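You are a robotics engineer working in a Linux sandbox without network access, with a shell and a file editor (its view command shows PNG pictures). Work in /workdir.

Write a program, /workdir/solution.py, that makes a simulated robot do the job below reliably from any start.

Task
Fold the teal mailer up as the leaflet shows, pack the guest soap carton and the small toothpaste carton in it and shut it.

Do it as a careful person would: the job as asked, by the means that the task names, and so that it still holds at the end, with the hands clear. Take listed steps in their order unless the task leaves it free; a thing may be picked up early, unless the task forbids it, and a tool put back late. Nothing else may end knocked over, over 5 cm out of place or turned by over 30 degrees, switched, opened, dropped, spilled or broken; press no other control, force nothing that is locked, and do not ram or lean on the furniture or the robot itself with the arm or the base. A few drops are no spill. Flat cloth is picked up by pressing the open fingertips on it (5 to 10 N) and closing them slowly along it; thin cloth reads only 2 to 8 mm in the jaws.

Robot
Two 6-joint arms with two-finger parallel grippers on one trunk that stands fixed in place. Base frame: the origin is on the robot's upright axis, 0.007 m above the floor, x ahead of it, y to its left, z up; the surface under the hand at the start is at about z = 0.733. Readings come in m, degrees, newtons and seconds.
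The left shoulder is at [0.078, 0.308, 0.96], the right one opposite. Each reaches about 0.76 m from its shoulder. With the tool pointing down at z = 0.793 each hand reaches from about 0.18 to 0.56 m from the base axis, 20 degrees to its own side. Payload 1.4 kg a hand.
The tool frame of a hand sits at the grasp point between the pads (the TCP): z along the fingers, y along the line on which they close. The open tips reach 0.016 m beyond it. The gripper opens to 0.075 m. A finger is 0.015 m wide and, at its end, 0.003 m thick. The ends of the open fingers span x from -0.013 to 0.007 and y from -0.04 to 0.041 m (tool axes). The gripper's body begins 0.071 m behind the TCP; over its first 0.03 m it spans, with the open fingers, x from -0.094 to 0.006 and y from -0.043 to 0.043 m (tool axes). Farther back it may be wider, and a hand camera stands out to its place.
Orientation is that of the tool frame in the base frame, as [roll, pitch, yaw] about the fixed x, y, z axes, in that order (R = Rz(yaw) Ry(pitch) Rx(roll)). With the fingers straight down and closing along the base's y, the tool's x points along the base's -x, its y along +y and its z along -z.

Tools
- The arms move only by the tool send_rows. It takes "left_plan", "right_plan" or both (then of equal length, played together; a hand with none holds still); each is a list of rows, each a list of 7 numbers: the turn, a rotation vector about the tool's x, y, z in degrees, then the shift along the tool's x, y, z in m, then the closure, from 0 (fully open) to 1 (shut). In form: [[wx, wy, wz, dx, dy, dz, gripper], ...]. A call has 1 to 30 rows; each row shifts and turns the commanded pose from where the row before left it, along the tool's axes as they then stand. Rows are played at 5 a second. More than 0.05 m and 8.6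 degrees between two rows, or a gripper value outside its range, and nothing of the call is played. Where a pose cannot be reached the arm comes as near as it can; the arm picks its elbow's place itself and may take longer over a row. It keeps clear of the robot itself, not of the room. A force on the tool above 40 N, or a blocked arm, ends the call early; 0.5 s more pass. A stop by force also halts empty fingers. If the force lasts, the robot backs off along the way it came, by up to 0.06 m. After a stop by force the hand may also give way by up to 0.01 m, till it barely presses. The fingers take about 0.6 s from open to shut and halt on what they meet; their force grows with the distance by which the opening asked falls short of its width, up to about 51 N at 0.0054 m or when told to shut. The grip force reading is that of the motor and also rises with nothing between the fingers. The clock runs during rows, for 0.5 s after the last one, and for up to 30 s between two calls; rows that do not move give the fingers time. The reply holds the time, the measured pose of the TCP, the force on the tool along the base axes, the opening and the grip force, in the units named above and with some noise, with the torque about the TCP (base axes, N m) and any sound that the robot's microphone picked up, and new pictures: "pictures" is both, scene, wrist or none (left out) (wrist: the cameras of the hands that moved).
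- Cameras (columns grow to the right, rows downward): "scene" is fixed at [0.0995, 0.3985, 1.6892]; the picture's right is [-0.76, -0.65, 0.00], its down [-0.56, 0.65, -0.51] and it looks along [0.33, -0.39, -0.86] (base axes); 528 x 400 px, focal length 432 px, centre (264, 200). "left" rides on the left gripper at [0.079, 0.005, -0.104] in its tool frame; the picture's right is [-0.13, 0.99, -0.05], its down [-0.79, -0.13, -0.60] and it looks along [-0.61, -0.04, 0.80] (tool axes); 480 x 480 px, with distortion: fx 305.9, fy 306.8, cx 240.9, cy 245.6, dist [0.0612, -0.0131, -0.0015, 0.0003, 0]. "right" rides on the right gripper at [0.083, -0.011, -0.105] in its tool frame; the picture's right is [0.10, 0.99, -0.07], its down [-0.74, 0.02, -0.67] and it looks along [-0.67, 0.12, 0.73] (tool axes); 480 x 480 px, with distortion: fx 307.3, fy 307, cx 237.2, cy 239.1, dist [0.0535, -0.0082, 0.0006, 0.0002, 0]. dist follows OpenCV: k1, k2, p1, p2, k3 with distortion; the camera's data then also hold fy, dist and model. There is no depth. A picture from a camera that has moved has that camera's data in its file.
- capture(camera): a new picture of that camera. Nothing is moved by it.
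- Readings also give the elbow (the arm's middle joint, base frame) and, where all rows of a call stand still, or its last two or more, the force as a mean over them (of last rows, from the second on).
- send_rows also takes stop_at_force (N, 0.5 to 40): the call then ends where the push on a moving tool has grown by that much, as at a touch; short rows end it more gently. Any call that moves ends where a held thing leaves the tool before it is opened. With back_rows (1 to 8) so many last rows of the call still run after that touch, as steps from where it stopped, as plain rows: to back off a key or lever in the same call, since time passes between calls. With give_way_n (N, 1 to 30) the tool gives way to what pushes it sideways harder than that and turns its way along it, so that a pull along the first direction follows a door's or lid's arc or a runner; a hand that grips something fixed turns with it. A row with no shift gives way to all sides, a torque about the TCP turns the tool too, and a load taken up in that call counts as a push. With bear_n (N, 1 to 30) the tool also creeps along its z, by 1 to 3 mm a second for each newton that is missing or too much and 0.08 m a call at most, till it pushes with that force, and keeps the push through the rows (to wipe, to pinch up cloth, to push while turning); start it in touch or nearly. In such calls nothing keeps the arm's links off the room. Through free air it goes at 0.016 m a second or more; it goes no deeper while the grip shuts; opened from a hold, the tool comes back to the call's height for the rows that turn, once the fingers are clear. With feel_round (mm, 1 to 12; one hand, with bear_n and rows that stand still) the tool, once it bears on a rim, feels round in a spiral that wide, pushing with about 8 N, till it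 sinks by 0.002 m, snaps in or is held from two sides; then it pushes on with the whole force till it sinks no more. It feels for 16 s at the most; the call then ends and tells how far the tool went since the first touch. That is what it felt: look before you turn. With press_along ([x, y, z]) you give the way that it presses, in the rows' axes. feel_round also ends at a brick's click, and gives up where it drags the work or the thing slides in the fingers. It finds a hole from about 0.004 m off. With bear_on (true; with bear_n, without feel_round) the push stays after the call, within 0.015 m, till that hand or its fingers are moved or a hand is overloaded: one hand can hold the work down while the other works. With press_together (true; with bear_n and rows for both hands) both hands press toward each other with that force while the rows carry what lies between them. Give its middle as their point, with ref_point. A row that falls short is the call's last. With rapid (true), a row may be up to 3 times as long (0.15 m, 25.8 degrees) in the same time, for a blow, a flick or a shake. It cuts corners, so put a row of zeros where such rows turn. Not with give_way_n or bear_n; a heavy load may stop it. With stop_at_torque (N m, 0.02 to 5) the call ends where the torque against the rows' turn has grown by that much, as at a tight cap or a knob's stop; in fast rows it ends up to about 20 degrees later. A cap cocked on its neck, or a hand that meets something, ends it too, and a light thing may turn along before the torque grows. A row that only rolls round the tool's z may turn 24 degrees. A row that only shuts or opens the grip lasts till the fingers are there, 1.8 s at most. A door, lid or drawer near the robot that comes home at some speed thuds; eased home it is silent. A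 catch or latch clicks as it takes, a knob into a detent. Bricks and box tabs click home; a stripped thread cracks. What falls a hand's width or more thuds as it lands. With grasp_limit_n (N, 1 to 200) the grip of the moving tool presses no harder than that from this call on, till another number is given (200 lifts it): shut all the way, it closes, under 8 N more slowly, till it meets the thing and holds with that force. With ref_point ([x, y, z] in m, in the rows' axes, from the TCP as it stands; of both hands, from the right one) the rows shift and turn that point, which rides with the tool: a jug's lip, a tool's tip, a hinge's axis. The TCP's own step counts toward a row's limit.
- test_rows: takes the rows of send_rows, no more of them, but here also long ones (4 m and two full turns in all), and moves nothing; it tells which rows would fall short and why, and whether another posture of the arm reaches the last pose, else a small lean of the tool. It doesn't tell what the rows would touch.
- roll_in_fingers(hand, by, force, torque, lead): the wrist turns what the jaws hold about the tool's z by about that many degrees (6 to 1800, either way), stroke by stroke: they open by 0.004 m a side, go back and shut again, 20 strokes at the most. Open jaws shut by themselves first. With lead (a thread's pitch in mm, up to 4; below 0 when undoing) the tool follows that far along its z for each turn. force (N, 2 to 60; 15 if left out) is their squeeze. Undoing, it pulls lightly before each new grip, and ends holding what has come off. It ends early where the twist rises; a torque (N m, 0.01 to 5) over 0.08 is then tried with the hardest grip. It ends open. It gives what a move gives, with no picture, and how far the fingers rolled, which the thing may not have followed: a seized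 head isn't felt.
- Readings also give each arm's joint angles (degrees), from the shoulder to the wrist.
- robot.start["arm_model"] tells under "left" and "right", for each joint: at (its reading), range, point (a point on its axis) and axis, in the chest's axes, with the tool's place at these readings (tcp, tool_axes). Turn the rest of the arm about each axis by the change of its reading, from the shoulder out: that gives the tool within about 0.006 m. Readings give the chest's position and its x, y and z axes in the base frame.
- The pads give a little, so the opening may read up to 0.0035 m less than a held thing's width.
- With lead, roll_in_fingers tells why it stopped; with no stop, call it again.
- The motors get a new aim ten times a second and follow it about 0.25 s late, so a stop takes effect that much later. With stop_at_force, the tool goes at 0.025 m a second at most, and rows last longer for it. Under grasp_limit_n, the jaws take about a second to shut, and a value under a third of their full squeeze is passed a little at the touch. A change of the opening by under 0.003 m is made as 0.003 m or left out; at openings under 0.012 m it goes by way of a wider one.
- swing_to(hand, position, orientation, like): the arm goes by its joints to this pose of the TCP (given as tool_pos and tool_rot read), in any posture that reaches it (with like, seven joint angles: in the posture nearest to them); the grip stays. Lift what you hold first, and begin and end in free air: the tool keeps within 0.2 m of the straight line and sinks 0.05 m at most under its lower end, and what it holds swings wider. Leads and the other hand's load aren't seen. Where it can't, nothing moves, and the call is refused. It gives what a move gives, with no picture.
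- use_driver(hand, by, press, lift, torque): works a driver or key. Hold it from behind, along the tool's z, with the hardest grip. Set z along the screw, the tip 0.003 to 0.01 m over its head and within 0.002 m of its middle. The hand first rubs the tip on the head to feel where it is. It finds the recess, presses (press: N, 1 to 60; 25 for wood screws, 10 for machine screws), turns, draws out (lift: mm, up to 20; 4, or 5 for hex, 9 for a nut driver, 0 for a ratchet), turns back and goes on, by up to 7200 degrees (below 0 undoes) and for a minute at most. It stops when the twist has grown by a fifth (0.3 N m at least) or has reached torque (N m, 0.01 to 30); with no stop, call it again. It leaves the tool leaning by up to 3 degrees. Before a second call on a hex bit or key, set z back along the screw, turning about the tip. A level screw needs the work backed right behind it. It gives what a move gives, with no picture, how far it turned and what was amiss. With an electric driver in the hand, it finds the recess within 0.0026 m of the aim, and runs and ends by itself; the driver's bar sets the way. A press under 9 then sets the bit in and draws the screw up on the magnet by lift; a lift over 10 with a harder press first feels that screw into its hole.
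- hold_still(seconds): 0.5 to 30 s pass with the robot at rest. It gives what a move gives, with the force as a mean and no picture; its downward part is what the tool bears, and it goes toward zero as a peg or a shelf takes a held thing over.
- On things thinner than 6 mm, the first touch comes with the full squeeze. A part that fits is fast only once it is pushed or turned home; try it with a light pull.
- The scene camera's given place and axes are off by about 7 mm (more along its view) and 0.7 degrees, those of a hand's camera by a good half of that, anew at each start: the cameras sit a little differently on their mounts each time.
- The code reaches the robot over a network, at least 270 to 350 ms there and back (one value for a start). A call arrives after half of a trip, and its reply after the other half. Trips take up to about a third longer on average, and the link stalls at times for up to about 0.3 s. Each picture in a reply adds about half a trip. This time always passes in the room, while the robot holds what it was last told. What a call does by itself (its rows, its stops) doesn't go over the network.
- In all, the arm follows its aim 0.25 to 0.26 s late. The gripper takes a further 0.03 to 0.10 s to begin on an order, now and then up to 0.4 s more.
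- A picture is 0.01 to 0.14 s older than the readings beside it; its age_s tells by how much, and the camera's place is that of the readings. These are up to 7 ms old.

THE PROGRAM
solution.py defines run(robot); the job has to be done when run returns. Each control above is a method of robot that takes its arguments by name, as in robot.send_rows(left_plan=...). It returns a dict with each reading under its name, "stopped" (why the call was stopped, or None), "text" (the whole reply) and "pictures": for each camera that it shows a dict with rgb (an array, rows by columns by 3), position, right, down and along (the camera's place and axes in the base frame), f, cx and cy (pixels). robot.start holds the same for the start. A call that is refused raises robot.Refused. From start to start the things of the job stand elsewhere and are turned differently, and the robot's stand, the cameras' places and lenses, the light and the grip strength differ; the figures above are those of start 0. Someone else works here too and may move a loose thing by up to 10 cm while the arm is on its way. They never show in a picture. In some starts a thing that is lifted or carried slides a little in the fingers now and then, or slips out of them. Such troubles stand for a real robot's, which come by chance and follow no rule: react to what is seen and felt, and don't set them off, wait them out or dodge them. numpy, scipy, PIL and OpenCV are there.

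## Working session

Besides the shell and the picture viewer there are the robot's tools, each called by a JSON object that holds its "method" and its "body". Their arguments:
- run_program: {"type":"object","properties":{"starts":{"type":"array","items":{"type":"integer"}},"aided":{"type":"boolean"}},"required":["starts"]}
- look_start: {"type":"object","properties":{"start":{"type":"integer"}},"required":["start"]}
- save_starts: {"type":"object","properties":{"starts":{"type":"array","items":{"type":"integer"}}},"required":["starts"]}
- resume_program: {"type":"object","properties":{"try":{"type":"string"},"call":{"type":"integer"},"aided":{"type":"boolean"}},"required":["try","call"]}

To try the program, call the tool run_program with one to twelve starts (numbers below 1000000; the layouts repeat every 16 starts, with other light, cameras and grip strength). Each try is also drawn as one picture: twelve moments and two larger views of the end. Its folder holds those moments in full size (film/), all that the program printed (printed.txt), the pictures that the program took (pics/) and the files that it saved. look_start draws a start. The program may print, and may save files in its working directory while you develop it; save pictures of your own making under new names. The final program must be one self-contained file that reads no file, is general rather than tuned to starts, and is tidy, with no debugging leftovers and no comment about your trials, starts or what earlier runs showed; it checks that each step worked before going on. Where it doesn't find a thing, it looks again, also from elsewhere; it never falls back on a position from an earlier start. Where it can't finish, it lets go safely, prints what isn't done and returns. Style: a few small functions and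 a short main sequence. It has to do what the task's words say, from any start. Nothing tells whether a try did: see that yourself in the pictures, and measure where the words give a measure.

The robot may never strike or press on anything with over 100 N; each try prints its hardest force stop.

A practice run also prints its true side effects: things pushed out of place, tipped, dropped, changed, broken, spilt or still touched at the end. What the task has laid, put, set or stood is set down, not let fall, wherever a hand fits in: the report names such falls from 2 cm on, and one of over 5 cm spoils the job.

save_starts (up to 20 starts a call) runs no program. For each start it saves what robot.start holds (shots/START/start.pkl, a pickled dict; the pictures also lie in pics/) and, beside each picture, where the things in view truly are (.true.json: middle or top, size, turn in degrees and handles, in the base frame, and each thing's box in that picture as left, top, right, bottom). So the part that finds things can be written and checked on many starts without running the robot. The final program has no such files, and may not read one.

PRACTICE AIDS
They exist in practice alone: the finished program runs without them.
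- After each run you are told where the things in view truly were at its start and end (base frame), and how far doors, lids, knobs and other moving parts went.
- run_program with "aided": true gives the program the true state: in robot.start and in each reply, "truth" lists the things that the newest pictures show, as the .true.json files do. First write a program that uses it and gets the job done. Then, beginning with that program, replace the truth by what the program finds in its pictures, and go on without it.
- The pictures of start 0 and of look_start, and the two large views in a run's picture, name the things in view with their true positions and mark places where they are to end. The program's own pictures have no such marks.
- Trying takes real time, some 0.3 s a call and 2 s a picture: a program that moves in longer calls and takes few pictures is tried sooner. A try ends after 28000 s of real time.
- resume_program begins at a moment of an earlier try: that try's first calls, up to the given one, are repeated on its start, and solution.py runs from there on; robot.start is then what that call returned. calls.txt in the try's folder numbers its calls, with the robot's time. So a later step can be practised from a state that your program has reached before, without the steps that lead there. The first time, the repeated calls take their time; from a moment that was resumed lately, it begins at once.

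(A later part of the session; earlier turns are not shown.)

```bash
cd /workdir && cat src/c_4ears.py src/c_5sides.py src/c_6lid.py src/c_7main.py
```

```text
    # ------------------------------------------------------------ the ears

    def at_front(self, hand, height, gap, force=0):
        """A hand astride the front wall."""
        return self.at([42 * SIGN[hand], -56.6 - gap / 8, height], fork(hand, 25), -force * UP, gap)

    def hold_front(self, hand):
        self.arms.move({hand: [self.at_front(hand, 100, 50)]}, speed=150, rest=2)
        self.see(hand)
        self.arms.move({hand: [self.at_front(hand, 20, 50), self.at_front(hand, 20, 0)]}, rest=6, grasp_limit_n=30)
        self.arms.move({hand: [self.at_front(hand, 19, 0, 10)]})

    def let_go(self, hand):
        """Open the jaws round a wall and draw them up off it."""
        T = self.arms.goal[hand]
        self.arms.move({hand: [Stop(T), Stop(pose(2 * UP) @ T, gap=36)]}, rest=2, grasp_limit_n=200)
        self.arms.move({hand: [Stop(pose(40 * UP) @ T @ pose(-40 * UP))]})

    def fold_ear(self, hand, wall):
        """Push an ear in, far enough for it to spring back to a right angle. Tells whether it has."""
        arms, eyes, s, name = self.arms, self.eyes, SIGN[hand], f'{wall} ear{SIDE[hand]}'
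        way, low, first, last = {'back': (1, 80, fork(hand, 52, 12), fork(hand, 50, 15)),
                                 'front': (-1, 76, fork(hand, 42, 22), fork(hand, 45))}[wall]
        start, end = np.array([132 * s, low * way, -4]), np.array([128 * s, 90 * way, -4])
        panel, slope = inverse(self.frame) @ eyes.panel(name), eyes.angle(wall)
        arms.move({hand: [self.at(apply(panel, start + [out * s, 0, -behind]) + height * UP, first, gap=0)
                          for out, behind, height in ((35, 0, 50), (28, 18, 8), (0, 14, 0))]}, speed=120)
        eyes.expect(wall, max(slope, 85), 3)
        folded = self.fold(hand, name, [(eyes.angle(name), start, first), (65, start, first), (100, end, last)], 1)
        eyes.expect(wall, slope, 4)
        folded = folded and self.fold(hand, name, [(100, end, last), (160, end, last)], 1)
        arms.robot.hold_still(seconds=2)
        arms.move({hand: [self.at([70 * s, 10 * way, 45], last), self.at([130 * s, 0, 75], last),
                          self.at([170 * s, 0, 90], fork(hand, 30), gap=60)]}, rest=2)
        eyes.gauge(name, (0, 88) if folded else (0, 15, 30, 45))
        eyes.loosen(2, 2, 4)
        eyes.look(*HANDS)
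        return eyes.angle(name) > 60

    def fold_ears(self):
        for hand in 'right', 'left':
            self.hold_front(OTHER[hand])
            self.eyes.loosen(3, 2, 3)
            self.see(hand)
            for wall in 'back', 'front':
                if not any(self.fold_ear(hand, wall) for _ in range(3)):
                    raise Trouble(f'the {hand} {wall} ear does not stay folded')
            if hand == 'right':
                self.let_go('left')
                self.arms.move({'left': [self.at([-170, 0, 90], fork('left', 30), gap=60)]})

    # ------------------------------------------------------------ the side walls

    def at_side(self, hand, gap, back=90, away=0, tip=0, force=0):
        """A hand astride its side's back ear, with the back wall at an angle and the mailer tipped to that side."""
        s = SIGN[hand]
        box = self.eyes.box @ about(PANELS['outer' + SIDE[hand]].hinge, turn([0, tip * s, 0]))
        ear = about(PANELS['back'].hinge, turn([back - 90, 0, 0])) @ pose([89.7 * s, 20, 24], blade(hand, 0, 33))
        return Stop(box @ ear @ pose(-away * UP), -force * UP, gap)

    def hold_side(self, hand):
        """Take hold of the back ear, and set the back wall upright by it."""
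        arms, eyes = self.arms, self.eyes
        arms.move({hand: [self.at_side(hand, 50, max(eyes.angle('back'), 80), 75)]}, speed=150, rest=2)
        eyes.loosen(3, 1.5, 3)
        self.see(*HANDS)
        back = eyes.angle('back')
        arms.move({hand: [self.at_side(hand, 50, back, 40), self.at_side(hand, 50, back), self.at_side(hand, 0, back)]},
                  speed=60, rest=5)
        arms.move({hand: [self.at_side(hand, 0, back + t * (90 - back), force=10 * t) for t in (.25, .5, .75, 1)]}, speed=40)
        eyes.expect('back', 87, 4)
        eyes.expect('back ear' + SIDE[hand], 90, 0)

    def raise_side(self, hand):
        """While the other hand tips the mailer, get a finger under the side wall, and stand it up."""
        arms, s, holder = self.arms, SIGN[hand], OTHER[hand]

        def finger(x, z, speed=None):
            return self.at([x * s, -5, z], blade(hand, 50), gap=0, speed=speed)

        def hold(tip, force):
            return self.at_side(holder, 0, back, tip=tip, force=force)

        arms.move({hand: [finger(200, 110), finger(255, 50)]}, speed=150, rest=2)
        self.eyes.loosen(3, 1.5, 2)
        self.see(hand)
        back = 90 + np.clip(87 - self.eyes.angle('back'), 0, 12 if hand == 'right' else 0)
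        self.eyes.expect('back', 88, 2)
        arms.move({holder: [hold(0, 10), hold(0, 2), hold(7, 2)]}, rest=2)
        arms.move({hand: [finger(240, 2, 60), finger(212, 2, 50)]})
        arms.move({holder: [hold(0, 10)], hand: [finger(206, 22)]}, speed=30)
        self.fold(hand, 'outer' + SIDE[hand], [(0, [206 * s, -5, 20], blade(hand, 50)),
                                               (88, [208 * s, 2, 19], blade(hand, 45, 26))], .7)

    def at_roll(self, hand, x, z, lean, gap, force=1):
        """Jaws across the side wall, by the place of the inner finger."""
        s, rot = SIGN[hand], blade(hand, lean, 33)
        return self.at([x * s, 5, z] - rot[:, 1] * s * gap / 2, rot, -force * UP, gap)

    def seat_tabs(self, hand):
        """Squeeze the side wall flat; then, with the lightest grip, draw its inner layer down till both tabs click."""
        arms = self.arms
        for _ in range(5):
            arms.move({hand: [self.at_roll(hand, 88, 18, 0, 0)]}, rest=4)
            for force in 3, 7, 11, 15, 19:
                arms.move({hand: [self.at_roll(hand, 88, 13, 0, 0, force)]}, rest=4, grasp_limit_n=2)
                if arms.clicks >= 2:
                    return
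            arms.move({hand: [self.at_roll(hand, 88, 16, 0, 0), self.at_roll(hand, 78, 20, 0, 18)]}, rest=3, grasp_limit_n=200)
        raise Trouble(f'the tabs of the {hand} wall do not go into their slots')

    def fold_side(self, hand):
        """Stand the side wall up and roll it over the ears with one finger, the other backing it."""
        self.hold_side(OTHER[hand])
        self.let_go(hand)
        self.arms.clicks = 0
        self.raise_side(hand)
        for spot in ROLL_OVER:
            self.arms.move({hand: [self.at_roll(hand, *spot)]}, speed=40)
        self.seat_tabs(hand)
        for name, angle in ('outer', 90), ('top', 81), ('inner', 99), ('front ear', 90), ('back ear', 90):
            self.eyes.expect(name + SIDE[hand], angle, 0)
        self.let_go(hand)
        self.eyes.loosen(4, 2, 1)
        self.eyes.look(hand)

    def fold_sides(self):
        for hand in 'right', 'left':
            self.fold_side(hand)
        self.let_go('right')
        self.view()

    # ------------------------------------------------------------ the lid

    def at_lid(self, hand, out, ahead, gap):
        """A hand that points across at the upright lid, its jaws' middle so far ahead of it."""
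        lid = self.eyes.panel('lid') @ pose([0, 170, 0], turn([-90, 0, 0]))
        return Stop(lid @ pose([out * SIGN[hand], -ahead, 0], fork(hand, 72)), gap=gap)

    def hold_lid(self, hand):
        self.arms.move({hand: [self.at_lid(hand, 165, 60, 60), self.at_lid(hand, 165, 0, 60)]}, speed=150, rest=2)
        self.arms.move({hand: [self.at_lid(hand, 66, 0, 60), self.at_lid(hand, 66, 0, 0)]}, rest=5)

    def at_flap(self, angle):
        """A frame on the flap's crease: like the box's, but for the flap's turn."""
        return self.eyes.panel('lid') @ pose(PANELS['flap'].hinge, turn([angle - 90, 0, 0]))

    def break_flap(self, hand):
        """Take the flap in the jaws and roll it over the crease's first stiffness."""
        def stop(angle, out, gap):
            return Stop(self.at_flap(angle) @ pose([out * SIGN[hand], 0, 26], fork(hand, 80)), gap=gap)

        self.arms.move({hand: [self.at([170 * SIGN[hand], -10, 190], fork(hand, 60), gap=50), stop(0, 130, 50)]}, speed=150)
        self.arms.move({hand: [stop(0, 52, 50), stop(0, 52, 0)]}, rest=5)
        self.arms.move({hand: [stop(angle, 52, 0) for angle in (18, 36, 54, 72)]}, rest=5)
        self.arms.move({hand: [stop(58, 52, 0), stop(42, 52, 0), stop(42, 52, 30), stop(42, 105, 30)]})

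    def fold_flap(self, hand):
        """Push the flap down with one finger, and squeeze it on the lid; it springs back to a right angle."""
        def stop(angle, radius, gap, force=0, out=10):
            flap, lid = self.at_flap(angle), self.at_flap(0)[:3, :3]
            middle = apply(flap, [out * SIGN[hand], 3, radius]) + lid[:, 1] * gap / 2
            return Stop(pose(middle, lid @ fork(hand, 50 - angle / 12)), -force * self.at_flap(angle - 15)[:3, 1], gap)

        self.arms.move({hand: [stop(25, 58, 62, out=95), stop(25, 46, 62)]})
        self.arms.move({hand: [stop(45, 41, 62, 1), stop(65, 41, 62, 3), stop(85, 41, 62, 3), stop(105, 41, 62, 3),
                               stop(122, 41, 54, 2), stop(133, 41, 42, 2)]}, speed=30, rest=8)
        self.arms.move({hand: [stop(100, 43, 62), stop(60, 50, 62), stop(45, 55, 62, out=150)]}, speed=60)
        self.eyes.expect('flap', 76, 5)

    def fold_wing(self, hand):
        """Push the wing round with one finger, and squeeze it flat on the lid; it springs back to over a right angle."""
        path = (160, 0, 0), (160, -25, 0), (122, -20, 0), (121, 8, 0), (110, 24, 4), (94, 20, 36), (78, 4, 70), (64, 2, 62), (54, 2, 40)
        for spot in path:
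            self.arms.move({hand: [self.at_lid(hand, *spot)]}, speed=50)
        self.arms.move({hand: [self.at_lid(hand, 50, 2, 0)]}, rest=12)
        self.eyes.expect('wing' + SIDE[hand], 175, 3)

    def break_lid(self):
        """Roll the lid forward with both hands, which hold the wings; then let the wings go."""
        for angle in 15, 30, 45, 58, 45, 31:
            self.eyes.expect('lid', angle, 5)
            self.arms.move({h: [self.at_lid(h, 50, 2, 0)] for h in HANDS}, rest=12 * (angle > 50))
        self.arms.move({h: [self.at_lid(h, 52, 8, 44), self.at_lid(h, 70, 12, 60), self.at_lid(h, 120, 12, 60)] for h in HANDS}, speed=50)
        for side in '+-':
            self.eyes.expect('wing' + side, 102, 5)

    def tuck(self):
        """Lower the lid with one finger of the open jaws, while the other leads the flap in behind the front wall."""
        arms, eyes = self.arms, self.eyes

        def stop(lid, flap, radius, force, away=0):
            eyes.expect('lid', lid, 4)
            front = apply(inverse(self.frame) @ self.at_flap(flap), [5, 2, radius])
            span = apply(inverse(self.frame) @ eyes.panel('lid'), [5, 182, -2]) - front
            rot = fork('right', 46 - lid / 6, max(np.degrees(np.arctan(span[2] / span[1])), -8))
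            gap = min(np.linalg.norm(span), FULL_OPEN)
            return self.at(front - rot[:, 1] * gap / 2 + away * UP, rot, force, gap)

        hold = self.press([-86, -25, 64], blade('left', 58, 20), 14)
        lid, flap = eyes.angle('lid'), eyes.angle('flap')
        arms.move({'left': hold, 'right': [self.at([130, -10, 185], fork('right', 40), gap=72), stop(lid, flap, 45, 0 * UP, 25)]})
        for key in ((lid, flap, 45, [0, 0, -1]), (30, 84, 45, [0, 2, -2]), (37, 99, 45, [0, 2, -2]), (45, 114, 45, [0, 2, -2]), (55, 114, 45, [0, 1.5, -2]),
                    (64, 113, 40, [0, 1.5, -3]), (71, 108, 30, [0, 1, -4]), (77, 70, 24, [0, 0, -4])):
            arms.move({'right': [stop(*key)]}, speed=30, rest=2)
        arms.move({'left': [hold[1], hold[0], self.at([-190, -60, 120], aim(35, 35), gap=60)]})
        arms.move({'right': [stop(83, 30, 20, -4 * UP)]}, speed=30, rest=10)
        arms.move({'right': [stop(82, 5, 26, 0 * UP), stop(82, 5, 26, 0 * UP, 50)]}, speed=40)

    def press_lid(self):
        spot, rot = np.array([0, -35, 66]), blade('right', 30)
        self.arms.move({'right': [self.at(spot + 60 * UP, rot, gap=0), *self.press(spot, rot, 10)]}, speed=60, rest=25)
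        self.arms.move({'right': [self.at(spot, rot), self.at(spot + 45 * UP, rot)]}, speed=30)

    def fold_lid(self):
        self.view()
        self.centre()
        self.hold_lid('left')
        self.break_flap('right')
        self.fold_flap('right')
        self.fold_wing('right')
        self.arms.move({'left': [self.at_lid('left', 66, 0, 40), self.at_lid('left', 160, 0, 40)]})
        self.fold_wing('left')
        self.break_lid()
        self.view()
        self.require(45, 105, 'flap')
        self.require(75, 135, 'wing+', 'wing-')

    def shut_lid(self):
        eyes = self.eyes
        for _ in range(4):
            if eyes.angle('lid') < 70:
                self.tuck()
            self.press_lid()
            self.watch(*HANDS)
            eyes.expect('flap', 90, 0)
            eyes.gauge('lid', (25, 40, 55, 70, 89))
            if eyes.angle('lid') < 60:
                eyes.gauge('flap', (50, 65, 80, 95))
            self.see(*CAMERAS)
            if eyes.angle('lid') > 86:
                return
        raise Trouble('the lid does not stay shut')

    def give_up(self, hand):
        """Set down what a hand carries, let go and draw it back."""
        arms, T = self.arms, self.arms.goal[hand]
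        if hand == self.laden:
            with suppress(Trouble):
                arms.move({hand: [Stop(pose((self.eyes.x[2] + 8 - T[2, 3]) * UP) @ T)]}, stop_at_force=10)
        T = arms.goal[hand]
        arms.move({hand: [Stop(T, gap=min(arms.width(hand) + 25, FULL_OPEN))]}, rest=3, grasp_limit_n=200)
        arms.move({hand: [Stop(pose(20 * UP) @ T @ pose(-70 * UP))]})


STEPS = (
    ('find the mailer', Job.survey),
    ('make room', Job.make_room),
    ('fold the front and back walls up', Job.fold_walls),
    ('turn the mailer to the robot', Job.face_robot),
    ('fold the ears in', Job.fold_ears),
    ('roll the side walls over', Job.fold_sides),
    ('pack the soap', lambda job: job.pack(SOAP)),
    ('pack the toothpaste', lambda job: job.pack(TOOTHPASTE)),
    ('fold the flap and the wings', Job.fold_lid),
    ('shut the lid', Job.shut_lid),
)


def run(robot):
    job = Job(robot)
    for done, (_, step) in enumerate(STEPS):
        try:
            step(job)
        except (Trouble, robot.Refused) as trouble:
            print(f'Stopped, as {trouble}. Not done:', '; '.join(name for name, _ in STEPS[done:]))
            for hand in HANDS:
                with suppress(Trouble, robot.Refused):
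                    job.give_up(hand)
            return
    print('The mailer is folded, packed and shut.')
```

```bash
cd /workdir && cat src/dev.py all.py mk.sh sub.py; ls runs | tail -20
```

```text
# ======== development harness
import pickle, os, glob, time, traceback
np.set_printoptions(precision=1, suppress=True, linewidth=200)
SHORT={'front wall':'front','back wall':'back','lid':'lid','tuck flap':'flap'}
for s_,S_ in(('right','R'),('left','L')):
    for a_,b_ in(('outer wall','outer'),('wall top','top'),('inner wall','inner'),('front ear','fear'),('back ear','bear'),('lid wing','wing')): SHORT[f'{s_} {a_}']=b_+S_
class Spy:
    def __init__(s,robot,n=0):
        s.r=robot; s.start=robot.start; s.Refused=robot.Refused; s.n=n; s.last=robot.start
    def __getattr__(s,name):
        if name.startswith('__'): raise AttributeError(name)
        def f(**kw):
            s.n+=1
            r=getattr(s.r,name)(**kw)
            if name!='test_rows':
                s.last=r
                if not dry() and JOB[0]: trace(s,name,kw)
                ex=[l for l in r['text'].split('\n') if l and not l.startswith(('clock','left_','left j','right_','right j','chest','pictures','taken'))]
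                if ex or r.get('stopped'): print(f'   [{s.n}] TEXT',ex,*[f'{k}={r[k]}' for k in r if r.get('stopped') and k.startswith(HANDS) and 'left the tool' not in r['stopped'] and k.split('_')[0] in r['stopped'] and 'torque' not in k])
            return r
        return f
TR={}
def trace(spy,name,kw):
    job=JOB[0]; arms=job.arms; F=job.frame; keep=arms.reply; o=[]
    fs=[f.name for f in traceback.extract_stack() if hasattr(Job,f.name) and f.name!='__init__']
    if name=='send_rows':
        arms.reply=spy.last
        for h in HANDS:
            if h+'_plan' in kw: o+=[h[0]+'%.0f,%.0f,%.0f'%tuple((inverse(F)@arms.where(h))[:3,3]),'F%.0f,%.0f,%.0f'%tuple(felt(arms,h)@F[:3,:3]),'w%.0f'%arms.width(h)]
        arms.reply=keep
    v=true_angles(spy); B=true_box(spy); T=things(spy)
    if B is not None: v.update(X=B[0,3],Y=B[1,3],Z=B[2,3],yaw=rotvec(B[:3,:3])[2])
    if 'teal mailer' in T: v['tilt']=T['teal mailer']['tilt']
    for n,k in('guest soap carton','s'),('small toothpaste carton','p'):
        if n in T: v.update({k+a:1000*c for a,c in zip('xyz',T[n]['centre'])}); v[k+'tilt']=T[n]['tilt']; v[k+'yaw']=T[n]['yaw']
    ch={k:x for k,x in v.items() if abs(x-TR.get(k,0))>(.7 if k[:3] in('top','out') else 1.4)}; TR.update(ch)
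    if o or ch:
        with open('trace.txt','a') as f: builtins.print(spy.n,fs[-1] if fs else '',*o,*[f'{k}={x:.0f}' for k,x in sorted(ch.items())],file=f)
def things(spy): return {t['name']:t for t in spy.last.get('truth',[])}
def true_angles(spy): return {SHORT[n[12:]]:t['now'] for n,t in things(spy).items() if 'now' in t}
def true_box(spy):
    T=things(spy); m=T.get('teal mailer')
    A=[];W=[]
    if m: A.append((0,0));W.append(m['centre'])
    for n,p in(('front wall',(0,-56.6)),('back wall',(0,56.6)),('right outer wall',(93,0)),('left outer wall',(-93,0))):
        t=T.get('teal mailer '+n)
        if t:
            A.append(p);W.append(t['pivot'])
    if len(A)<2: return m and pose(np.array(m['centre'])*1000,turn([0,0,m['yaw']]))
    A=np.array(A)@[1,1j]; z=np.mean(W,0)[2]*1000; W=np.array(W)@[1000,1000j,0]
    r=np.vdot(A-A.mean(),W-W.mean())+(1e4*np.exp(1j*np.radians(m['yaw'])) if m else 0); r/=abs(r); c=W.mean()-r*A.mean()
    return pose([c.real,c.imag,z],turn([0,0,np.degrees(np.angle(r))]))
def show(arms,B,tag,pics=('scene',),hands=HANDS):
    spy=arms.robot
    for c in pics:
        r=spy.capture(camera=c); im=r['pictures'][c]['rgb']
        cv2.imwrite(f'{spy.n:04d}_{tag}_{c}.jpg',(im if c=='scene' else im[::-1,::-1])[...,::-1])
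    m=things(spy).get('teal mailer',{})
    print(f'[{spy.n}]',tag,*[f"{h[0]} {apply(inverse(B),arms.where(h)[:3,3])} e{(arms.where(h)-arms.goal[h])[:3,3]@B[:3,:3]} F{np.array(arms.reply[h+'_force'])@B[:3,:3]} w{arms.width(h):.1f}" for h in hands],m.get('centre'),m.get('yaw'),m.get('tilt'),' '.join(f'{k}={v:.0f}' for k,v in sorted(true_angles(spy).items()) if abs(v)>.5))
def felt(arms,h):
    q=joints(h,arms.reading(h))[0]; d=joints(h,arms.command[h])[0]-q-arms.lead[h]*JOINT_FRICTION
    w=1/(JOINT_FRICTION*JOINT_STIFFNESS)
    return np.linalg.lstsq(levers(h,q)*w[:,None],np.radians(d)*JOINT_STIFFNESS*w,rcond=None)[0]
def balls(h,T,gap=75):
    q=joints(h,T)[0]; d=np.array([cos(q[0]),sin(q[0]),0]); k=[shoulder(h)+20*d]
    for L,a in zip((UPPER_ARM,FOREARM,WRIST_LINK),(q[1],q[1]+q[2]-ELBOW_BEND,q[1]+q[2]+q[3])): k.append(k[-1]+L*(sin(a)*d+[0,0,cos(a)]))
    W=pose(k[3],turn([0,0,q[0]])@turn([0,q[1:4].sum(),0])); g=gap/2
    H=np.array([(80,0,-123,17),(40,0,-125,6),(10,0,-127,6),(-45,0,-135,32),(-45,0,-180,34)]+[(x,s*y,z,r) for s in(1,-1) for x,y,z,r in[(-5,g+3,-15,8),(-14,g+5,-38,13),(-10,g+3,-60,15),(-55,g+3,-65,15),(-15,20,-92,23),(-72,20,-88,23)]])
    out=[(*apply(W,p[:3]),p[3]) for p in[(-65,0,0,44),(0,0,-74,42)]]+[(*(k[1]+(k[2]-k[1])*t+[0,0,40*(1-t)]),50) for t in np.linspace(0,.8,6)]
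    return np.r_[np.c_[apply(T,H[:,:3]),H[:,3]],out]
BALL='cam stalk stalk body wrist'.split()+2*'tip fing fing2 fback base baseb'.split()+['motor','j4']+['fore']*6
def clearance(T,gap,table):
    b={h:balls(h,T[h],gap[h]) for h in HANDS}; L,R=b['left'],b['right']; o={}
    d=np.linalg.norm(L[:,None,:3]-R[:,:3],axis=-1)-L[:,3,None]-R[:,3]; i,j=divmod(d.argmin(),len(R)); o['arms']=(d.min()-15,BALL[i]+'-'+BALL[j])
    for h in HANDS:
        c=b[h]; d=np.linalg.norm(np.maximum(0,[c[:,0]-168,abs(c[:,1])-380,800-c[:,2],c[:,2]-915]),axis=0)-c[:,3]; o[h[0]+'body']=(d.min()-5,BALL[d.argmin()])
        d=c[:,2]-c[:,3]-table; d[[5,11]]=99; o[h[0]+'table']=(d.min()-5,BALL[d.argmin()])
        q,room=joints(h,T[h]); o[h[0]+'reach']=(room-2,str(q.round()))
    return o
DENSE=np.r_[RIM-RIM_OUT*.7,[p for p in np.mgrid[-224:225:8,-116:286:8,:1].reshape(3,-1).T]]; DENSE=DENSE[panel_at(DENSE)>=0]; DENSE_P=panel_at(DENSE)
def touches(T,gap,x):
    o={}; W=place(panel_poses(Tracker.box_of(x),x[6:22])[DENSE_P],DENSE)
    for h in HANDS:
        X,Y,S=(apply(inverse(T[h]),W)*[1,1,-1]).T; Y=abs(Y); k=[0,23,51,71,87]; g=gap[h]/2
        D={'fing':np.max([X-5,np.interp(S,k,[-6,-25,-51,-72,-90])-X,g-Y,Y-g-np.interp(S,k,[2.7,6.5,16,25,25]),25-S,S-87],0),
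           'body':np.max([X-5,-95-X,Y-43,87-S,S-117],0),'cyl':np.max([np.hypot(X+45,Y)-32,117-S,S-200],0)}
        for n,b in zip(BALL,balls(h,T[h])):
            if n in('cam','stalk','motor','j4','fore'): D[n]=np.minimum(D.get(n,99),np.linalg.norm(W-b[:3],axis=1)-b[3])
        for n,d in D.items():
            for i in set(DENSE_P[d<float(os.environ.get('M',-.5))]): o[f'{h[0]} {n}/{NAMES[i]}']=(d[DENSE_P==i].min(),'')
    return o
class Fake:
    Refused=KeyError
    def __init__(s,start,table):
        s.start=dict(start); s.state=dict(start); s.table=table; s.n=0; s.rows=0; s.gap={h:75 for h in HANDS}
        s.T={h:Arms(s).reading(h) for h in HANDS}; s.G=dict(s.T)
    def out(s):
        s.n+=1
        for h in HANDS:
            t=s.T[h]@TIP_TO_TCP; s.state.update({h+'_tool_pos':t[:3,3]/1000,h+'_tool_rot':Rotation.from_matrix(t[:3,:3]).as_euler('xyz',degrees=True),h+'_gripper_width':s.gap[h]/1000})
        return dict(s.state,text='',stopped=None)
    def swing_to(s,hand,position,orientation):
        s.T[hand]=pose(np.array(position)*1000,Rotation.from_euler('xyz',orientation,degrees=True).as_matrix())@inverse(TIP_TO_TCP); return s.out()
    def send_rows(s,**k):
        w={}
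        for i in range(len(k.get('left_plan') or k['right_plan'])):
            s.rows+=1
            for h in HANDS:
                if h+'_plan' in k:
                    r=np.array(k[h+'_plan'][i]); s.T[h]=s.T[h]@TIP_TO_TCP@pose(r[3:6]*1000,turn(r[:3]))@inverse(TIP_TO_TCP); s.gap[h]=75*(1-r[6])
                    if np.linalg.norm(r[:3])>8.6 or np.linalg.norm(r[3:6])>.05: print('ROW TOO LONG',r)
                    s.G[h]=GOALS[h].pop(0) if GOALS[h] else s.G[h]
            x=EYES[0].x; last=i==len(k.get('left_plan') or k['right_plan'])-1; same=np.allclose(x,getattr(s,'x',x)) or i>12
            for n,v in [x for x in clearance(s.T,s.gap,s.table).items() if 'table' not in x[0]]+list(clearance(s.G,s.gap,s.table).items())+(list(touches(s.G,s.gap,x).items()) if last or same else []):
                if v[0]<w.get(n,(0,))[0]: w[n]=(round(v[0]),v[1],i)
        GOALS['left'].clear(); GOALS['right'].clear()
        s.x=x.copy()
        old=getattr(s,'old',{}); new={n:v for n,v in w.items() if n not in old or s.n-old[n][1]>3 or v[0]<old[n][0]-5}
        s.old={**old,**{n:(v[0] if n in new else old[n][0],s.n) for n,v in w.items()}}
        if new: print(f'  !! call {s.n+1} {sys._getframe(5).f_code.co_name}','; '.join(f'{n} {v[1]} {v[0]} @{v[2]}' for n,v in new.items()))
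        return s.out()
    def capture(s,**k): return s.out()
    hold_still=capture
def is_dry(arms): return isinstance(arms.robot.r,Fake)
GOALS={h:[] for h in HANDS}; _row=Arms.step
def _logged(self,hand,stop): GOALS[hand].append(stop.pose); return _row(self,hand,stop)
Arms.step=_logged
EYES=[None]; _init=Tracker.__init__
def _noted(self,arms): _init(self,arms); EYES[0]=self
Tracker.__init__=_noted
def overlay(tr,view,x=None,k=1):
    x=tr.x if x is None else x
    i,flat,px,n=tr.edges(view,x); d=teal_edges(view,px,n,2) if len(i) else []
    im=cv2.resize(np.uint8(view.rgb),None,fx=k,fy=k,interpolation=cv2.INTER_CUBIC)
    for p,e in zip(px,d): cv2.circle(im,tuple(np.int32(np.round((p+.5)*k-.5))),1,(255,255,0) if np.isfinite(e) else (255,0,0),-1)
    return (im if view.name=='scene' else im[::-1,::-1])[...,::-1]
CFG={'pics':True}
_look=Tracker.look
def _dev_look(self,*cams,**k):
    spy=self.arms.robot
    if not isinstance(spy,Spy): return _look(self,*cams,**k)
    if is_dry(self.arms): return True
    before=(self.x.copy(),self.cov.copy())
    ok=_look(self,*cams,**k); vs=self.views; B=true_box(spy); A=true_angles(spy)
    name=lambda n:n.replace('front ear','fear').replace('back ear','bear').replace('+','R').replace('-','L')
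    ang=' '.join(f"{name(n)}={self.angle(n):.0f}/{A.get(name(n),np.nan):.0f}" for n in NAMES[1:] if abs(self.angle(n)-A.get(name(n),self.angle(n)))>3 or abs(self.angle(n)-LASTA.get(n,0))>2.5)
    LASTA.update({n:self.angle(n) for n in NAMES[1:] if name(n)+'=' in ang})
    print(f'[{spy.n}] look'+('' if ok else ' FAILED'),*[v.name[0]+'%d/%d'%self.support([v],self.x) for v in vs],self.x[[0,1,5]].round().astype(int),'' if B is None else f'err{(self.x[:3]-B[:3,3]).round().astype(int)}',ang)
    for v in vs: cv2.imwrite(f'{spy.n:04d}_{v.name}.jpg',overlay(self,v))
    pickle.dump((before,[(v.name,v.lens,v.joints,v.gaps) for v in vs],self.mount,dict(self.arms.force),k,A,B),open(f'look{spy.n:04d}.pkl','wb'))
    return ok
LASTA={}
Tracker.look=_dev_look
_search=Tracker.search
def _dev_search(self,span,swivel,*c):
    if isinstance(self.arms.robot,Spy) and is_dry(self.arms):
        if swivel>100: B=true_box(self.arms.robot); self.x[:3]=B[:3,3]; self.x[5]=rotvec(B[:3,:3])[2]
        return
    _search(self,span,swivel,*c)
    if len(c)>1: print('SEARCH',self.x[[0,1,5]])
Tracker.search=_dev_search
def save(job,name):
    r=job.arms.robot; job.arms.robot=None; rep=job.arms.reply; job.arms.reply=None
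    pickle.dump(({k:({tuple(c):T for c,T in v.items()} if k=='cartons' else v) for k,v in vars(job).items() if k not in('arms','eyes')},vars(job.arms),{k:v for k,v in vars(job.eyes).items() if k not in('arms','views')},r.n,LASTA),open(f'ck_{name}.pkl','wb'))
    job.arms.robot=r; job.arms.reply=rep; print(f'== ck {name} call {r.n}')
def load(robot,run,name):
    a,b,c,n,l=pickle.load(open(f'/workdir/runs/{run}/ck_{name}.pkl','rb'))
    job=Job(Spy(robot,n)); vars(job).update(a); vars(job.arms).update({k:v for k,v in b.items() if v is not None}); vars(job.eyes).update(c); LASTA.update(l)
    if isinstance(robot,Fake): robot.T=dict(job.arms.command); robot.G=dict(job.arms.goal); robot.gap=dict(job.arms.gap); robot.n=n-1; robot.table=job.eyes.x[2]-1.5; job.arms.reply=robot.out()
    return job
def rep(job,tag,h,off=(0,0,0)):
    arms=job.arms; F=job.frame
    if is_dry(arms): return
    B=true_box(arms.robot)
    print(arms.robot.n,tag,apply(inverse(F)@arms.where(h),off),'F',felt(arms,h)@F[:3,:3],*[f'{k}={v:.0f}' for k,v in sorted(true_angles(arms.robot).items()) if abs(v-LASTT.get(k,0))>.9],'' if B is None else (inverse(F)@B)[:3,3].round().astype(int))
    LASTT.update({k:v for k,v in true_angles(arms.robot).items() if abs(v-LASTT.get(k,0))>.9})
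LASTT={}
JOB=[None]; _jinit=Job.__init__; _move=Arms.move
def _jnoted(self,robot): _jinit(self,robot); JOB[0]=self
Job.__init__=_jnoted
import sys
def _dev_move(self,paths,**k):
    _move(self,paths,**k); f=sys._getframe(1).f_code.co_name
    if f in CFG.get('rep',()):
        h=list(paths)[-1]
        if f in CFG.get('shoot',()): [self.robot.capture(camera=c) for c in HANDS]
        rep(JOB[0],f'{f[:7]} {h[0]} w{self.width(h):.0f}',h)
Arms.move=_dev_move

CNAME={SOAP:'guest soap carton',TOOTHPASTE:'small toothpaste carton'}
def dry(): return JOB[0] is not None and is_dry(JOB[0].arms)
_tm=TableMap.__init__; _fc=find_carton; _choose=Tracker.choose; _holds=Job.holds; _tabs=Job.seat_tabs
def _dev_tm(self,eyes,hand):
    if dry(): self.level=eyes.x[2]-1.5; self.bare=np.ones(GRID.shape[:2],bool); return
    _tm(self,eyes,hand)
    if JOB[0]:
        spy=eyes.arms.robot; self.truth=things(spy); self.n=spy.n
        pickle.dump((eyes.x,eyes.mount,hand,{k:v for k,v in eyes.arms.reply.items() if k!='pictures'},spy.last),open(f'map{spy.n:04d}.pkl','wb'))
TableMap.__init__=_dev_tm
def find_carton(maps,carton):
    if dry():
        if JOB[0].cartons.get(carton) is not None: return JOB[0].cartons[carton]
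        t=things(JOB[0].arms.robot)[CNAME[carton]]; return pose([*np.array(t['centre'][:2])*1000,maps[0].level],turn([0,0,t['yaw']]))
    o=[]
    for m in maps:
        b=m.match(carton); t=m.truth.get(CNAME[carton]); e=None if t is None else np.array(b[2:])-np.array(t['centre'][:2])*1000
        o.append(f"{b[0]:.2f}"+(f"{e.round().astype(int)}{(b[1]-t['yaw']+90)%180-90:.0f}" if t and np.linalg.norm(e)<50 else 'x'))
    print(f'[{maps[-1].n}]',carton.name[:5],*o)
    return _fc(maps,carton)
def _dev_choose(self,o,*a):
    if dry(): return len(o)-1
    r=_choose(self,o,*a)
    if r!=len(o)-1: print(f'[{self.arms.robot.n}] CHOOSE',r,'of',len(o))
    return r
Tracker.choose=_dev_choose
_inside=Job.lies_inside; _require=Job.require
Job.lies_inside=lambda self,h,y: dry() or _inside(self,h,y) or bool(print(f'[{self.arms.robot.n}] NOT INSIDE'))
def _dev_require(self,lo,hi,*n):
    if dry(): return
    print('require',*['%s %.0f %d/%d'%(k,self.eyes.angle(k),*self.eyes.support(self.eyes.views,self.eyes.x,k)) for k in n]); _require(self,lo,hi,*n)
Job.require=_dev_require
Job.holds=lambda self,h,c: dry() or _holds(self,h,c) or bool(print(f'[{self.arms.robot.n}] NOT HELD',c.name,self.arms.width(h)))
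def _dev_tabs(self,h):
    if dry(): self.arms.clicks=2
    return _tabs(self,h)
Job.seat_tabs=_dev_tabs
def steps(job,first=0,last=99):
    for i,(name,step) in list(enumerate(STEPS))[first:last+1]:
        step(job); save(job,str(i+1))

import builtins
def print(*a):
    if dry(): return builtins.print(*a)
    with open('log.txt','a') as f: builtins.print(*a,file=f)
def run(robot):
    try: main(robot)
    except Exception as e:
        t=traceback.extract_tb(e.__traceback__); m=('EXC',repr(e),[(f.name,f.lineno) for f in t[2:]]); print(*m)
        if not dry():
            builtins.print(*m)
            for c in ('scene',*HANDS): robot.capture(camera=c)
def auto(robot,run,name):
    here=Arms(robot); best=[]
    for d in glob.glob(f'/workdir/runs/{run}_*/ck_{name}.pkl'):
        b=pickle.load(open(d,'rb'))[1]; best.append((sum(np.linalg.norm((b['command'][h]-here.reading(h))[:3,3]) for h in HANDS),d.split('/')[-2]))
    t=robot.start['clock']
    for e,d in sorted(best):
        n=pickle.load(open(f'/workdir/runs/{d}/ck_{name}.pkl','rb'))[3]
        if abs(robot.start['chest position'][2])>0 and clock_of(d,n,t): return load(robot,d,name)
def clock_of(d,n,t):
    for l in open(f'/workdir/runs/{d}/calls.txt'):
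        w=re.findall(r'[\d.]+',l)
        if w and w[0]==str(n): return abs(float(w[1])-t)<1.5
def fine(job,tag,h='right'):
    a=job.arms; A=true_angles(a.robot); S=h[0].upper(); T=inverse(job.frame)@a.where(h)
    builtins.print(a.robot.n,tag,T[:3,3].round(1),'F',felt(a,h)@job.frame[:3,:3],f"w{a.width(h):.1f} g{a.reply[h+'_finger_force']:.0f}",*[f"{k}={A.get(k+S,np.nan):.1f}" for k in('outer','top','inner')],'clicks',a.clicks)
def main(robot):
    steps(Job(Spy(robot)))
#!/bin/sh
cat src/[a-c]_*.py src/dev.py "$1" > solution.py; python3 -c "import solution"
def sub(f,a,b):
    f='/workdir/src/'+[n for n in __import__('os').listdir('/workdir/src') if f in n][0]
    s=open(f).read(); assert s.count(a)>=1,(f,a); open(f,'w').write(s.replace(a,b))
069_start1
070_start1
071_start1
072_start1
073_start0
073_start1
073_start2
073_start3
073_start5
073_start6
073_start8
073_start9
074_start1
074_start10
074_start11
074_start12
074_start14
074_start15
074_start2
074_start3
```

```bash
cd /workdir
for s in 3 11 14; do echo "=== $s"; cat runs/074_start$s/log.txt | cut -c1-220 | tail -22; done
```

```text
=== 3
== ck 1 call 14
[33] soap -0.01x 0.09x 0.88[ -4 -10]1 0.34x 0.85[-1  0]1 0.39x 0.46x 0.14x 0.85[-1  6]1 0.27x 0.87[2 0]6 0.42x
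[33] tooth 0.25x 0.26x 0.33x 0.90[4 6]1 0.34x 0.90[ 1 -2]1 0.58x 0.22x 0.31x 0.60[-12 -20]-19 0.32x 0.91[-4 -2]1
[35] soap 0.78[2 0]1
[48] tooth 0.86[4 3]1
== ck 2 call 59
[66] look s208/224 l85/90 r86/99 [328 -33 -34] err[-1  3 -1] 
[72] look s230/258 l145/173 r107/121 [350 -32  -8] err[-1  4 -2] 
[75] look r52/66 s146/153 [349 -33  -8] err[-2  4 -1] 
[86] CHOOSE 0 of 2
[92] CHOOSE 0 of 2
[98] look s172/230 l110/255 r170/286 [349 -37  -8] err[-1  4 -6] front=-0/24 back=-0/6
[102] look r24/63 s141/152 [348 -39  -8] err[-2  4 -6] front=-0/24 back=-0/6
[113] CHOOSE 0 of 2
[119] CHOOSE 0 of 2
[125] look s172/224 l120/264 r150/281 [347 -43  -8] err[-1  4 -6] front=-0/26 back=-0/6
[129] look r25/65 s140/153 [346 -44  -9] err[-2  4 -6] front=-0/26 back=-0/6
[162] look FAILED s36/123 l23/177 r11/252 [346 -44  -9] err[-4  2 -6] front=86/30 back=80/6 fearR=-5/0 bearR=-5/nan fearL=-5/0 bearL=-5/0
[165] look FAILED s36/123 l23/177 r11/252 [346 -44  -9] err[-4  2 -6] front=86/30 back=80/6 fearR=-5/0 fearL=-5/0 bearL=-5/0
SEARCH [305.9  45.7  31.5]
[171] look FAILED s21/161 l10/139 r8/142 [306  46  31] err[-44  92  -6] front=86/30 back=80/6 fearR=-5/0 fearL=-5/0 bearL=-5/0
EXC Trouble('the mailer is not to be seen as it should be') [('steps', 1556), ('fold_walls', 1012), ('view', 746), ('see', 735)]
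=== 11
[33] tooth 0.22x 0.04x 0.31x 0.54[16 18]-1 0.11x 0.59[14  8]-1 -0.03x 0.06x -0.00x 0.63[8 6]-1 0.22x 0.27[ 8 43]-1
[35] soap 1.08[0 4]-2
== ck 2 call 46
[53] look s191/199 l100/104 r131/141 [300  26 -91] err[8 9 0] 
[59] look s204/224 l182/190 r169/189 [315 -20 -41] err[ 8  9 -1] 
[65] look s224/227 l154/173 r120/136 [346 -30 -11] err[ 8 10 -2] 
[68] look r63/75 s168/186 [347 -31 -11] err[ 9 10  0] 
[79] CHOOSE 0 of 2
[85] CHOOSE 0 of 2
[91] look s226/251 l187/235 r254/314 [348 -30 -10] err[10  9 -2] 
[95] look r60/72 s171/189 [348 -32 -11] err[11 10 -1] 
[105] CHOOSE 0 of 2
[111] CHOOSE 0 of 2
[117] look s164/245 l112/238 r178/316 [349 -35 -10] err[12  9 -6] front=0/22 back=-0/5
[121] look r32/72 s147/191 [348 -36 -11] err[12  9 -6] front=0/22 back=-0/5
[132] CHOOSE 0 of 2
[138] CHOOSE 0 of 2
[144] look FAILED s112/247 l48/236 r155/316 [348 -36 -11] err[13 13 -6] front=0/22 back=-0/5
[147] look FAILED s114/247 l48/236 r155/316 [348 -36 -11] err[13 13 -6] front=0/22 back=-0/5
SEARCH [348.5 -35.8 -10.5]
[153] look FAILED s114/247 l48/236 r152/316 [348 -36 -11] err[13 13 -6] front=0/22 back=-0/5
EXC Trouble('the mailer is not to be seen as it should be') [('steps', 1556), ('fold_walls', 990), ('view', 746), ('see', 735)]
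=== 14
[78] tooth 0.62[  4 -12]-1
[92] soap 0.86[ 2 -6]0
== ck 2 call 103
[109] look s179/193 l181/189 r106/113 [344 -17 -43] err[-2 -2  0] 
[115] look s184/189 l142/161 r105/120 [365 -38  -5] err[-2 -1 -1] 
[118] look r37/46 s189/214 [366 -41  -5] err[ 0 -2 -1] 
[129] CHOOSE 0 of 2
[135] CHOOSE 0 of 2
[141] look s249/267 l188/244 r232/294 [367 -41  -5] err[ 1 -2 -1] 
[145] look r49/57 s186/212 [367 -44  -5] err[ 0 -3 -1] 
[156] CHOOSE 0 of 2
[162] CHOOSE 0 of 2
[168] look s190/268 l110/242 r165/295 [367 -48  -5] err[ 1 -3 -6] front=0/23 back=-0/5
[172] look r17/57 s170/224 [366 -51  -6] err[ 2 -3 -6] front=0/23 back=-0/5
[183] CHOOSE 0 of 2
[189] CHOOSE 0 of 2
[195] look s191/263 l122/258 r166/287 [364 -57  -6] err[ 1 -3 -6] front=0/24 back=-0/5
[199] look r18/57 s169/225 [363 -60  -6] err[ 2 -3 -6] front=0/24 back=-0/5
[210] CHOOSE 0 of 2
[216] CHOOSE 0 of 2
[222] look s182/257 l135/274 r149/284 [362 -65  -6] err[ 1 -3 -7] front=0/22 back=-0/6
EXC Trouble('the blank cannot be lifted off the table') [('steps', 1556), ('fold_walls', 992)]
```

```bash
cd /workdir && for s in 3 11 14; do echo "=== $s"; cat runs/074_start$s/trace.txt | grep -n -A14 -m1 pry | cut -c1-200; done; echo; grep -A14 -m1 pry runs/074_start12/trace.txt | cut -c1-200
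```

```text
=== 3
42:73 pry l-74,-26,-0 F-0,0,-12 w0 r107,-24,29 F0,0,1 w40
43-76 pry r96,-23,12 F-4,0,2 w40 Z=744 back=3 tilt=3
44-77 pry r32,-17,106 F-0,0,0 w40
45-78 pry r32,-17,106 F-0,0,0 w40
46-79 pry r103,-21,150 F0,-0,-0 w40
47-80 lift_front r115,-28,-2 F1,0,1 w0
48-81 lift_front r115,-28,-2 F1,0,1 w0
49-82 lift_front r20,-21,127 F1,-0,3 w0 Z=747 back=6 front=32 outerL=1 outerR=1 tilt=6 topL=-1
50-83 lift_front r20,-21,127 F1,-0,3 w0
51-87 lift_front r113,-28,-1 F2,0,1 w0
52-88 lift_front r20,-20,127 F1,-0,3 w0
53-89 lift_front r20,-20,127 F1,-0,3 w0
54-93 pry r99,-25,21 F2,0,1 w0 Z=741 back=0 front=26 tilt=0
55-94 pry l-16,-24,49 F-2,0,2 w0 back=5
56-95 watch l-217,-60,123 F1,1,-2 w60 r159,-7,123 F-0,0,-0 w60 Y=-41 Z=746 tilt=6
=== 11
32:66 pry l-77,-26,0 F1,0,-15 w0 r109,-24,27 F0,0,1 w40
33-69 pry r96,-24,13 F-4,0,0 w40 Z=751 back=3 tilt=3
34-70 pry r33,-17,105 F-0,0,2 w40 Z=748 back=0 tilt=0
35-71 pry r33,-17,105 F-0,0,2 w40
36-72 pry r105,-22,150 F0,-0,2 w40
37-73 lift_front r119,-29,-2 F-6,0,-4 w0
38-74 lift_front r119,-29,-2 F-6,0,-4 w0
39-75 lift_front r19,-23,130 F-1,0,-0 w0
40-76 lift_front r19,-23,130 F-1,0,-0 w0
41-80 lift_front r119,-29,-2 F-5,0,-3 w0
42-81 lift_front r19,-22,132 F-1,0,-0 w0
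43-82 lift_front r19,-22,132 F-1,0,-0 w0
44-86 pry r103,-27,18 F-1,0,-0 w0
45-87 pry l-15,-24,50 F-1,0,2 w0
46-88 watch l-214,-68,122 F0,0,-1 w60 r162,4,123 F-1,0,-2 w60
=== 14
71:116 pry l-72,-24,1 F-0,0,-13 w0 r110,-23,28 F-0,-0,0 w40 Y=-39
72-119 pry r94,-22,12 F-3,-0,2 w40 Z=749 back=3 tilt=3
73-120 pry r33,-19,105 F-0,0,1 w40 Z=746 back=0 tilt=0
74-121 pry r33,-19,105 F-0,0,1 w40
75-122 pry r106,-21,150 F0,-0,1 w40
76-123 lift_front r118,-28,0 F-3,1,-2 w0
77-124 lift_front r118,-28,0 F-3,1,-1 w0
78-125 lift_front r19,-23,130 F0,0,0 w0
79-126 lift_front r19,-23,130 F0,0,0 w0
80-130 lift_front r114,-26,1 F-0,0,0 w0
81-131 lift_front r19,-25,129 F0,0,0 w0
82-132 lift_front r19,-25,129 F0,0,0 w0
83-136 pry r102,-27,19 F-0,0,0 w0
84-137 pry l-16,-22,49 F-1,-0,1 w0
85-138 watch l-226,-64,122 F1,1,-3 w60 r152,-33,123 F-0,-0,-0 w60

118 pry l-72,-24,-2 F-1,0,-12 w0 r109,-25,25 F0,0,2 w40
121 pry r94,-25,9 F-3,0,3 w41 Z=739 back=2 tilt=2
122 pry r32,-21,105 F0,0,3 w40
123 pry r32,-21,105 F0,0,3 w40
124 pry r107,-23,151 F0,-0,1 w40
125 lift_front r118,-27,-1 F-2,0,-1 w0
126 lift_front r118,-27,-1 F-2,0,-1 w0
127 lift_front r23,-27,125 F-0,1,1 w0 X=422 Y=-23 Z=784 back=56 front=5 outerL=1 outerR=1 tilt=56
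128 lift_front r23,-27,125 F-0,1,1 w0
132 pry r102,-28,18 F-1,1,-0 w0 X=419 Y=-43 Z=761 back=25 front=1 tilt=25
133 pry l-14,-24,51 F-2,-0,2 w0
134 fold_walls l-17,-25,1 F-0,1,-15 w0 Y=-48 Z=744 front=12 tilt=7
135 fold r98,-27,23 F-2,0,3 w0 front=20
136 fold r94,-27,30 F-4,0,2 w0 front=27
137 fold r87,-27,36 F-4,0,2 w0 Z=742 front=40 tilt=5
```

```bash
cd /workdir && ls runs/074_start3 | head -80 | tr '\n' ' '; ls runs/074_start3/pics | tr '\n' ' ' | cut -c1-3000; sed -n 78,90p runs/074_start3/calls.txt; cat mont.py
```

```text
0005_scene.jpg 0008_left.jpg 0008_right.jpg 0011_left.jpg 0011_right.jpg 0014_left.jpg 0014_right.jpg 0066_left.jpg 0066_right.jpg 0066_scene.jpg 0072_left.jpg 0072_right.jpg 0072_scene.jpg 0075_right.jpg 0075_scene.jpg 0098_left.jpg 0098_right.jpg 0098_scene.jpg 0102_right.jpg 0102_scene.jpg 0125_left.jpg 0125_right.jpg 0125_scene.jpg 0129_right.jpg 0129_scene.jpg 0162_left.jpg 0162_right.jpg 0162_scene.jpg 0165_left.jpg 0165_right.jpg 0165_scene.jpg 0171_left.jpg 0171_right.jpg 0171_scene.jpg calls.txt ck_1.pkl ck_2.pkl film film.png log.txt look0005.pkl look0008.pkl look0011.pkl look0014.pkl look0066.pkl look0072.pkl look0075.pkl look0098.pkl look0102.pkl look0125.pkl look0129.pkl look0162.pkl look0165.pkl look0171.pkl map0017.pkl map0018.pkl map0020.pkl map0021.pkl map0023.pkl map0024.pkl map0026.pkl map0027.pkl map0029.pkl map0030.pkl map0032.pkl map0033.pkl map0035.pkl map0048.pkl pics printed.txt solution.py trace.txt 000_left.json 000_left.png 000_right.json 000_right.png 000_scene.json 000_scene.png 005_scene.json 005_scene.png 006_scene.json 006_scene.png 008_left.json 008_left.png 009_right.json 009_right.png 012_left.json 012_left.png 013_right.json 013_right.png 016_left.json 016_left.png 017_right.json 017_right.png 021_left.json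 021_left.png 022_right.json 022_right.png 025_left.json 025_left.png 026_right.json 026_right.png 028_left.json 028_left.png 029_right.json 029_right.png 032_left.json 032_left.png 033_right.json 033_right.png 035_left.json 035_left.png 036_right.json 036_right.png 039_left.json 039_left.png 040_right.json 040_right.png 043_left.json 043_left.png 060_right.json 060_right.png 080_scene.json 080_scene.png 081_scene.json 081_scene.png 082_left.json 082_left.png 083_right.json 083_right.png 087_scene.json 087_scene.png 088_scene.json 088_scene.png 089_left.json 089_left.png 090_right.json 090_right.png 092_right.json 092_right.png 093_scene.json 093_scene.png 104_scene.json 104_scene.png 105_left.json 105_left.png 106_right.json 106_right.png 111_scene.json 111_scene.png 112_left.json 112_left.png 113_right.json 113_right.png 118_scene.json 118_scene.png 119_left.json 119_left.png 120_right.json 120_right.png 123_right.json 123_right.png 124_scene.json 124_scene.png 135_scene.json 135_scene.png 136_left.json 136_left.png 137_right.json 137_right.png 141_scene.json 141_scene.png 142_left.json 142_left.png 143_right.json 143_right.png 147_scene.json 147_scene.png 148_left.json 148_left.png 149_right.json 149_right.png 152_right.json 152_right.png 153_scene.json 153_scene.png 163_scene.json 163_scene.png 164_left.json 164_left.png 165_right.json 165_right.png 187_scene.json 187_scene.png 188_left.json 188_left.png 189_right.json 189_right.png 190_scene.json 190_scene.png 191_left.json 191_left.png 192_right.json 192_right.png 193_scene.json 193_scene.png 194_left.json 194_left.png 195_right.json 195_right.png 196_scene.json 196_scene.png 197_left.json 197_left.png 198_right.json 198_right.png 199_scene.json 199_scene.png 200_left.json 200_left.png 201_right.json 201_right.png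 
78 197.2 s send_rows
79 199.5 s send_rows
80 205.3 s send_rows
81 206.3 s send_rows
82 212.1 s send_rows
83 213.4 s send_rows
84 213.9 s capture
85 214.5 s capture
86 215.0 s capture
87 220.1 s send_rows
88 225.8 s send_rows
89 227.1 s send_rows
90 227.5 s capture
import sys,glob,os
from PIL import Image,ImageDraw
# usage: mont.py rundir cols size name...   (hand pictures are turned upright)
d=sys.argv[1]
if not os.path.isdir(d): d=sorted(glob.glob(f'runs/{d}*'))[-1] if d!='L' else sorted(glob.glob('runs/*'),key=lambda s:int(s[5:].split('_')[0]))[-1]
cols=int(sys.argv[2]); S=int(sys.argv[3]); fs=[]
for n in sys.argv[4:]: fs+=sorted(glob.glob(f'{d}/pics/{n}.png')) or sorted(glob.glob(f'{d}/{n}.png')) or sorted(glob.glob(f'{d}/{n}.jpg'))
rows=(len(fs)+cols-1)//cols
W=Image.new('RGB',(S*cols,S*rows))
for i,f in enumerate(fs):
    im=Image.open(f).convert('RGB')
    if 'pics/' in f and 'scene' not in f: im=im.rotate(180)
    im=im.point(lambda v:int(255*(v/255)**.65))
    im=im.resize((S,S*im.height//im.width),Image.LANCZOS); ImageDraw.Draw(im).text((3,3),os.path.basename(f),fill=(255,255,0))
    W.paste(im,((i%cols)*S,(i//cols)*S))
W.save('v/a.png'); print(d,len(fs))
```

```bash
cd /workdir && python3 mont.py runs/074_start3 3 480 104_scene 105_left 106_right 118_scene 119_left 120_right
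```

```text
runs/074_start3 6
```

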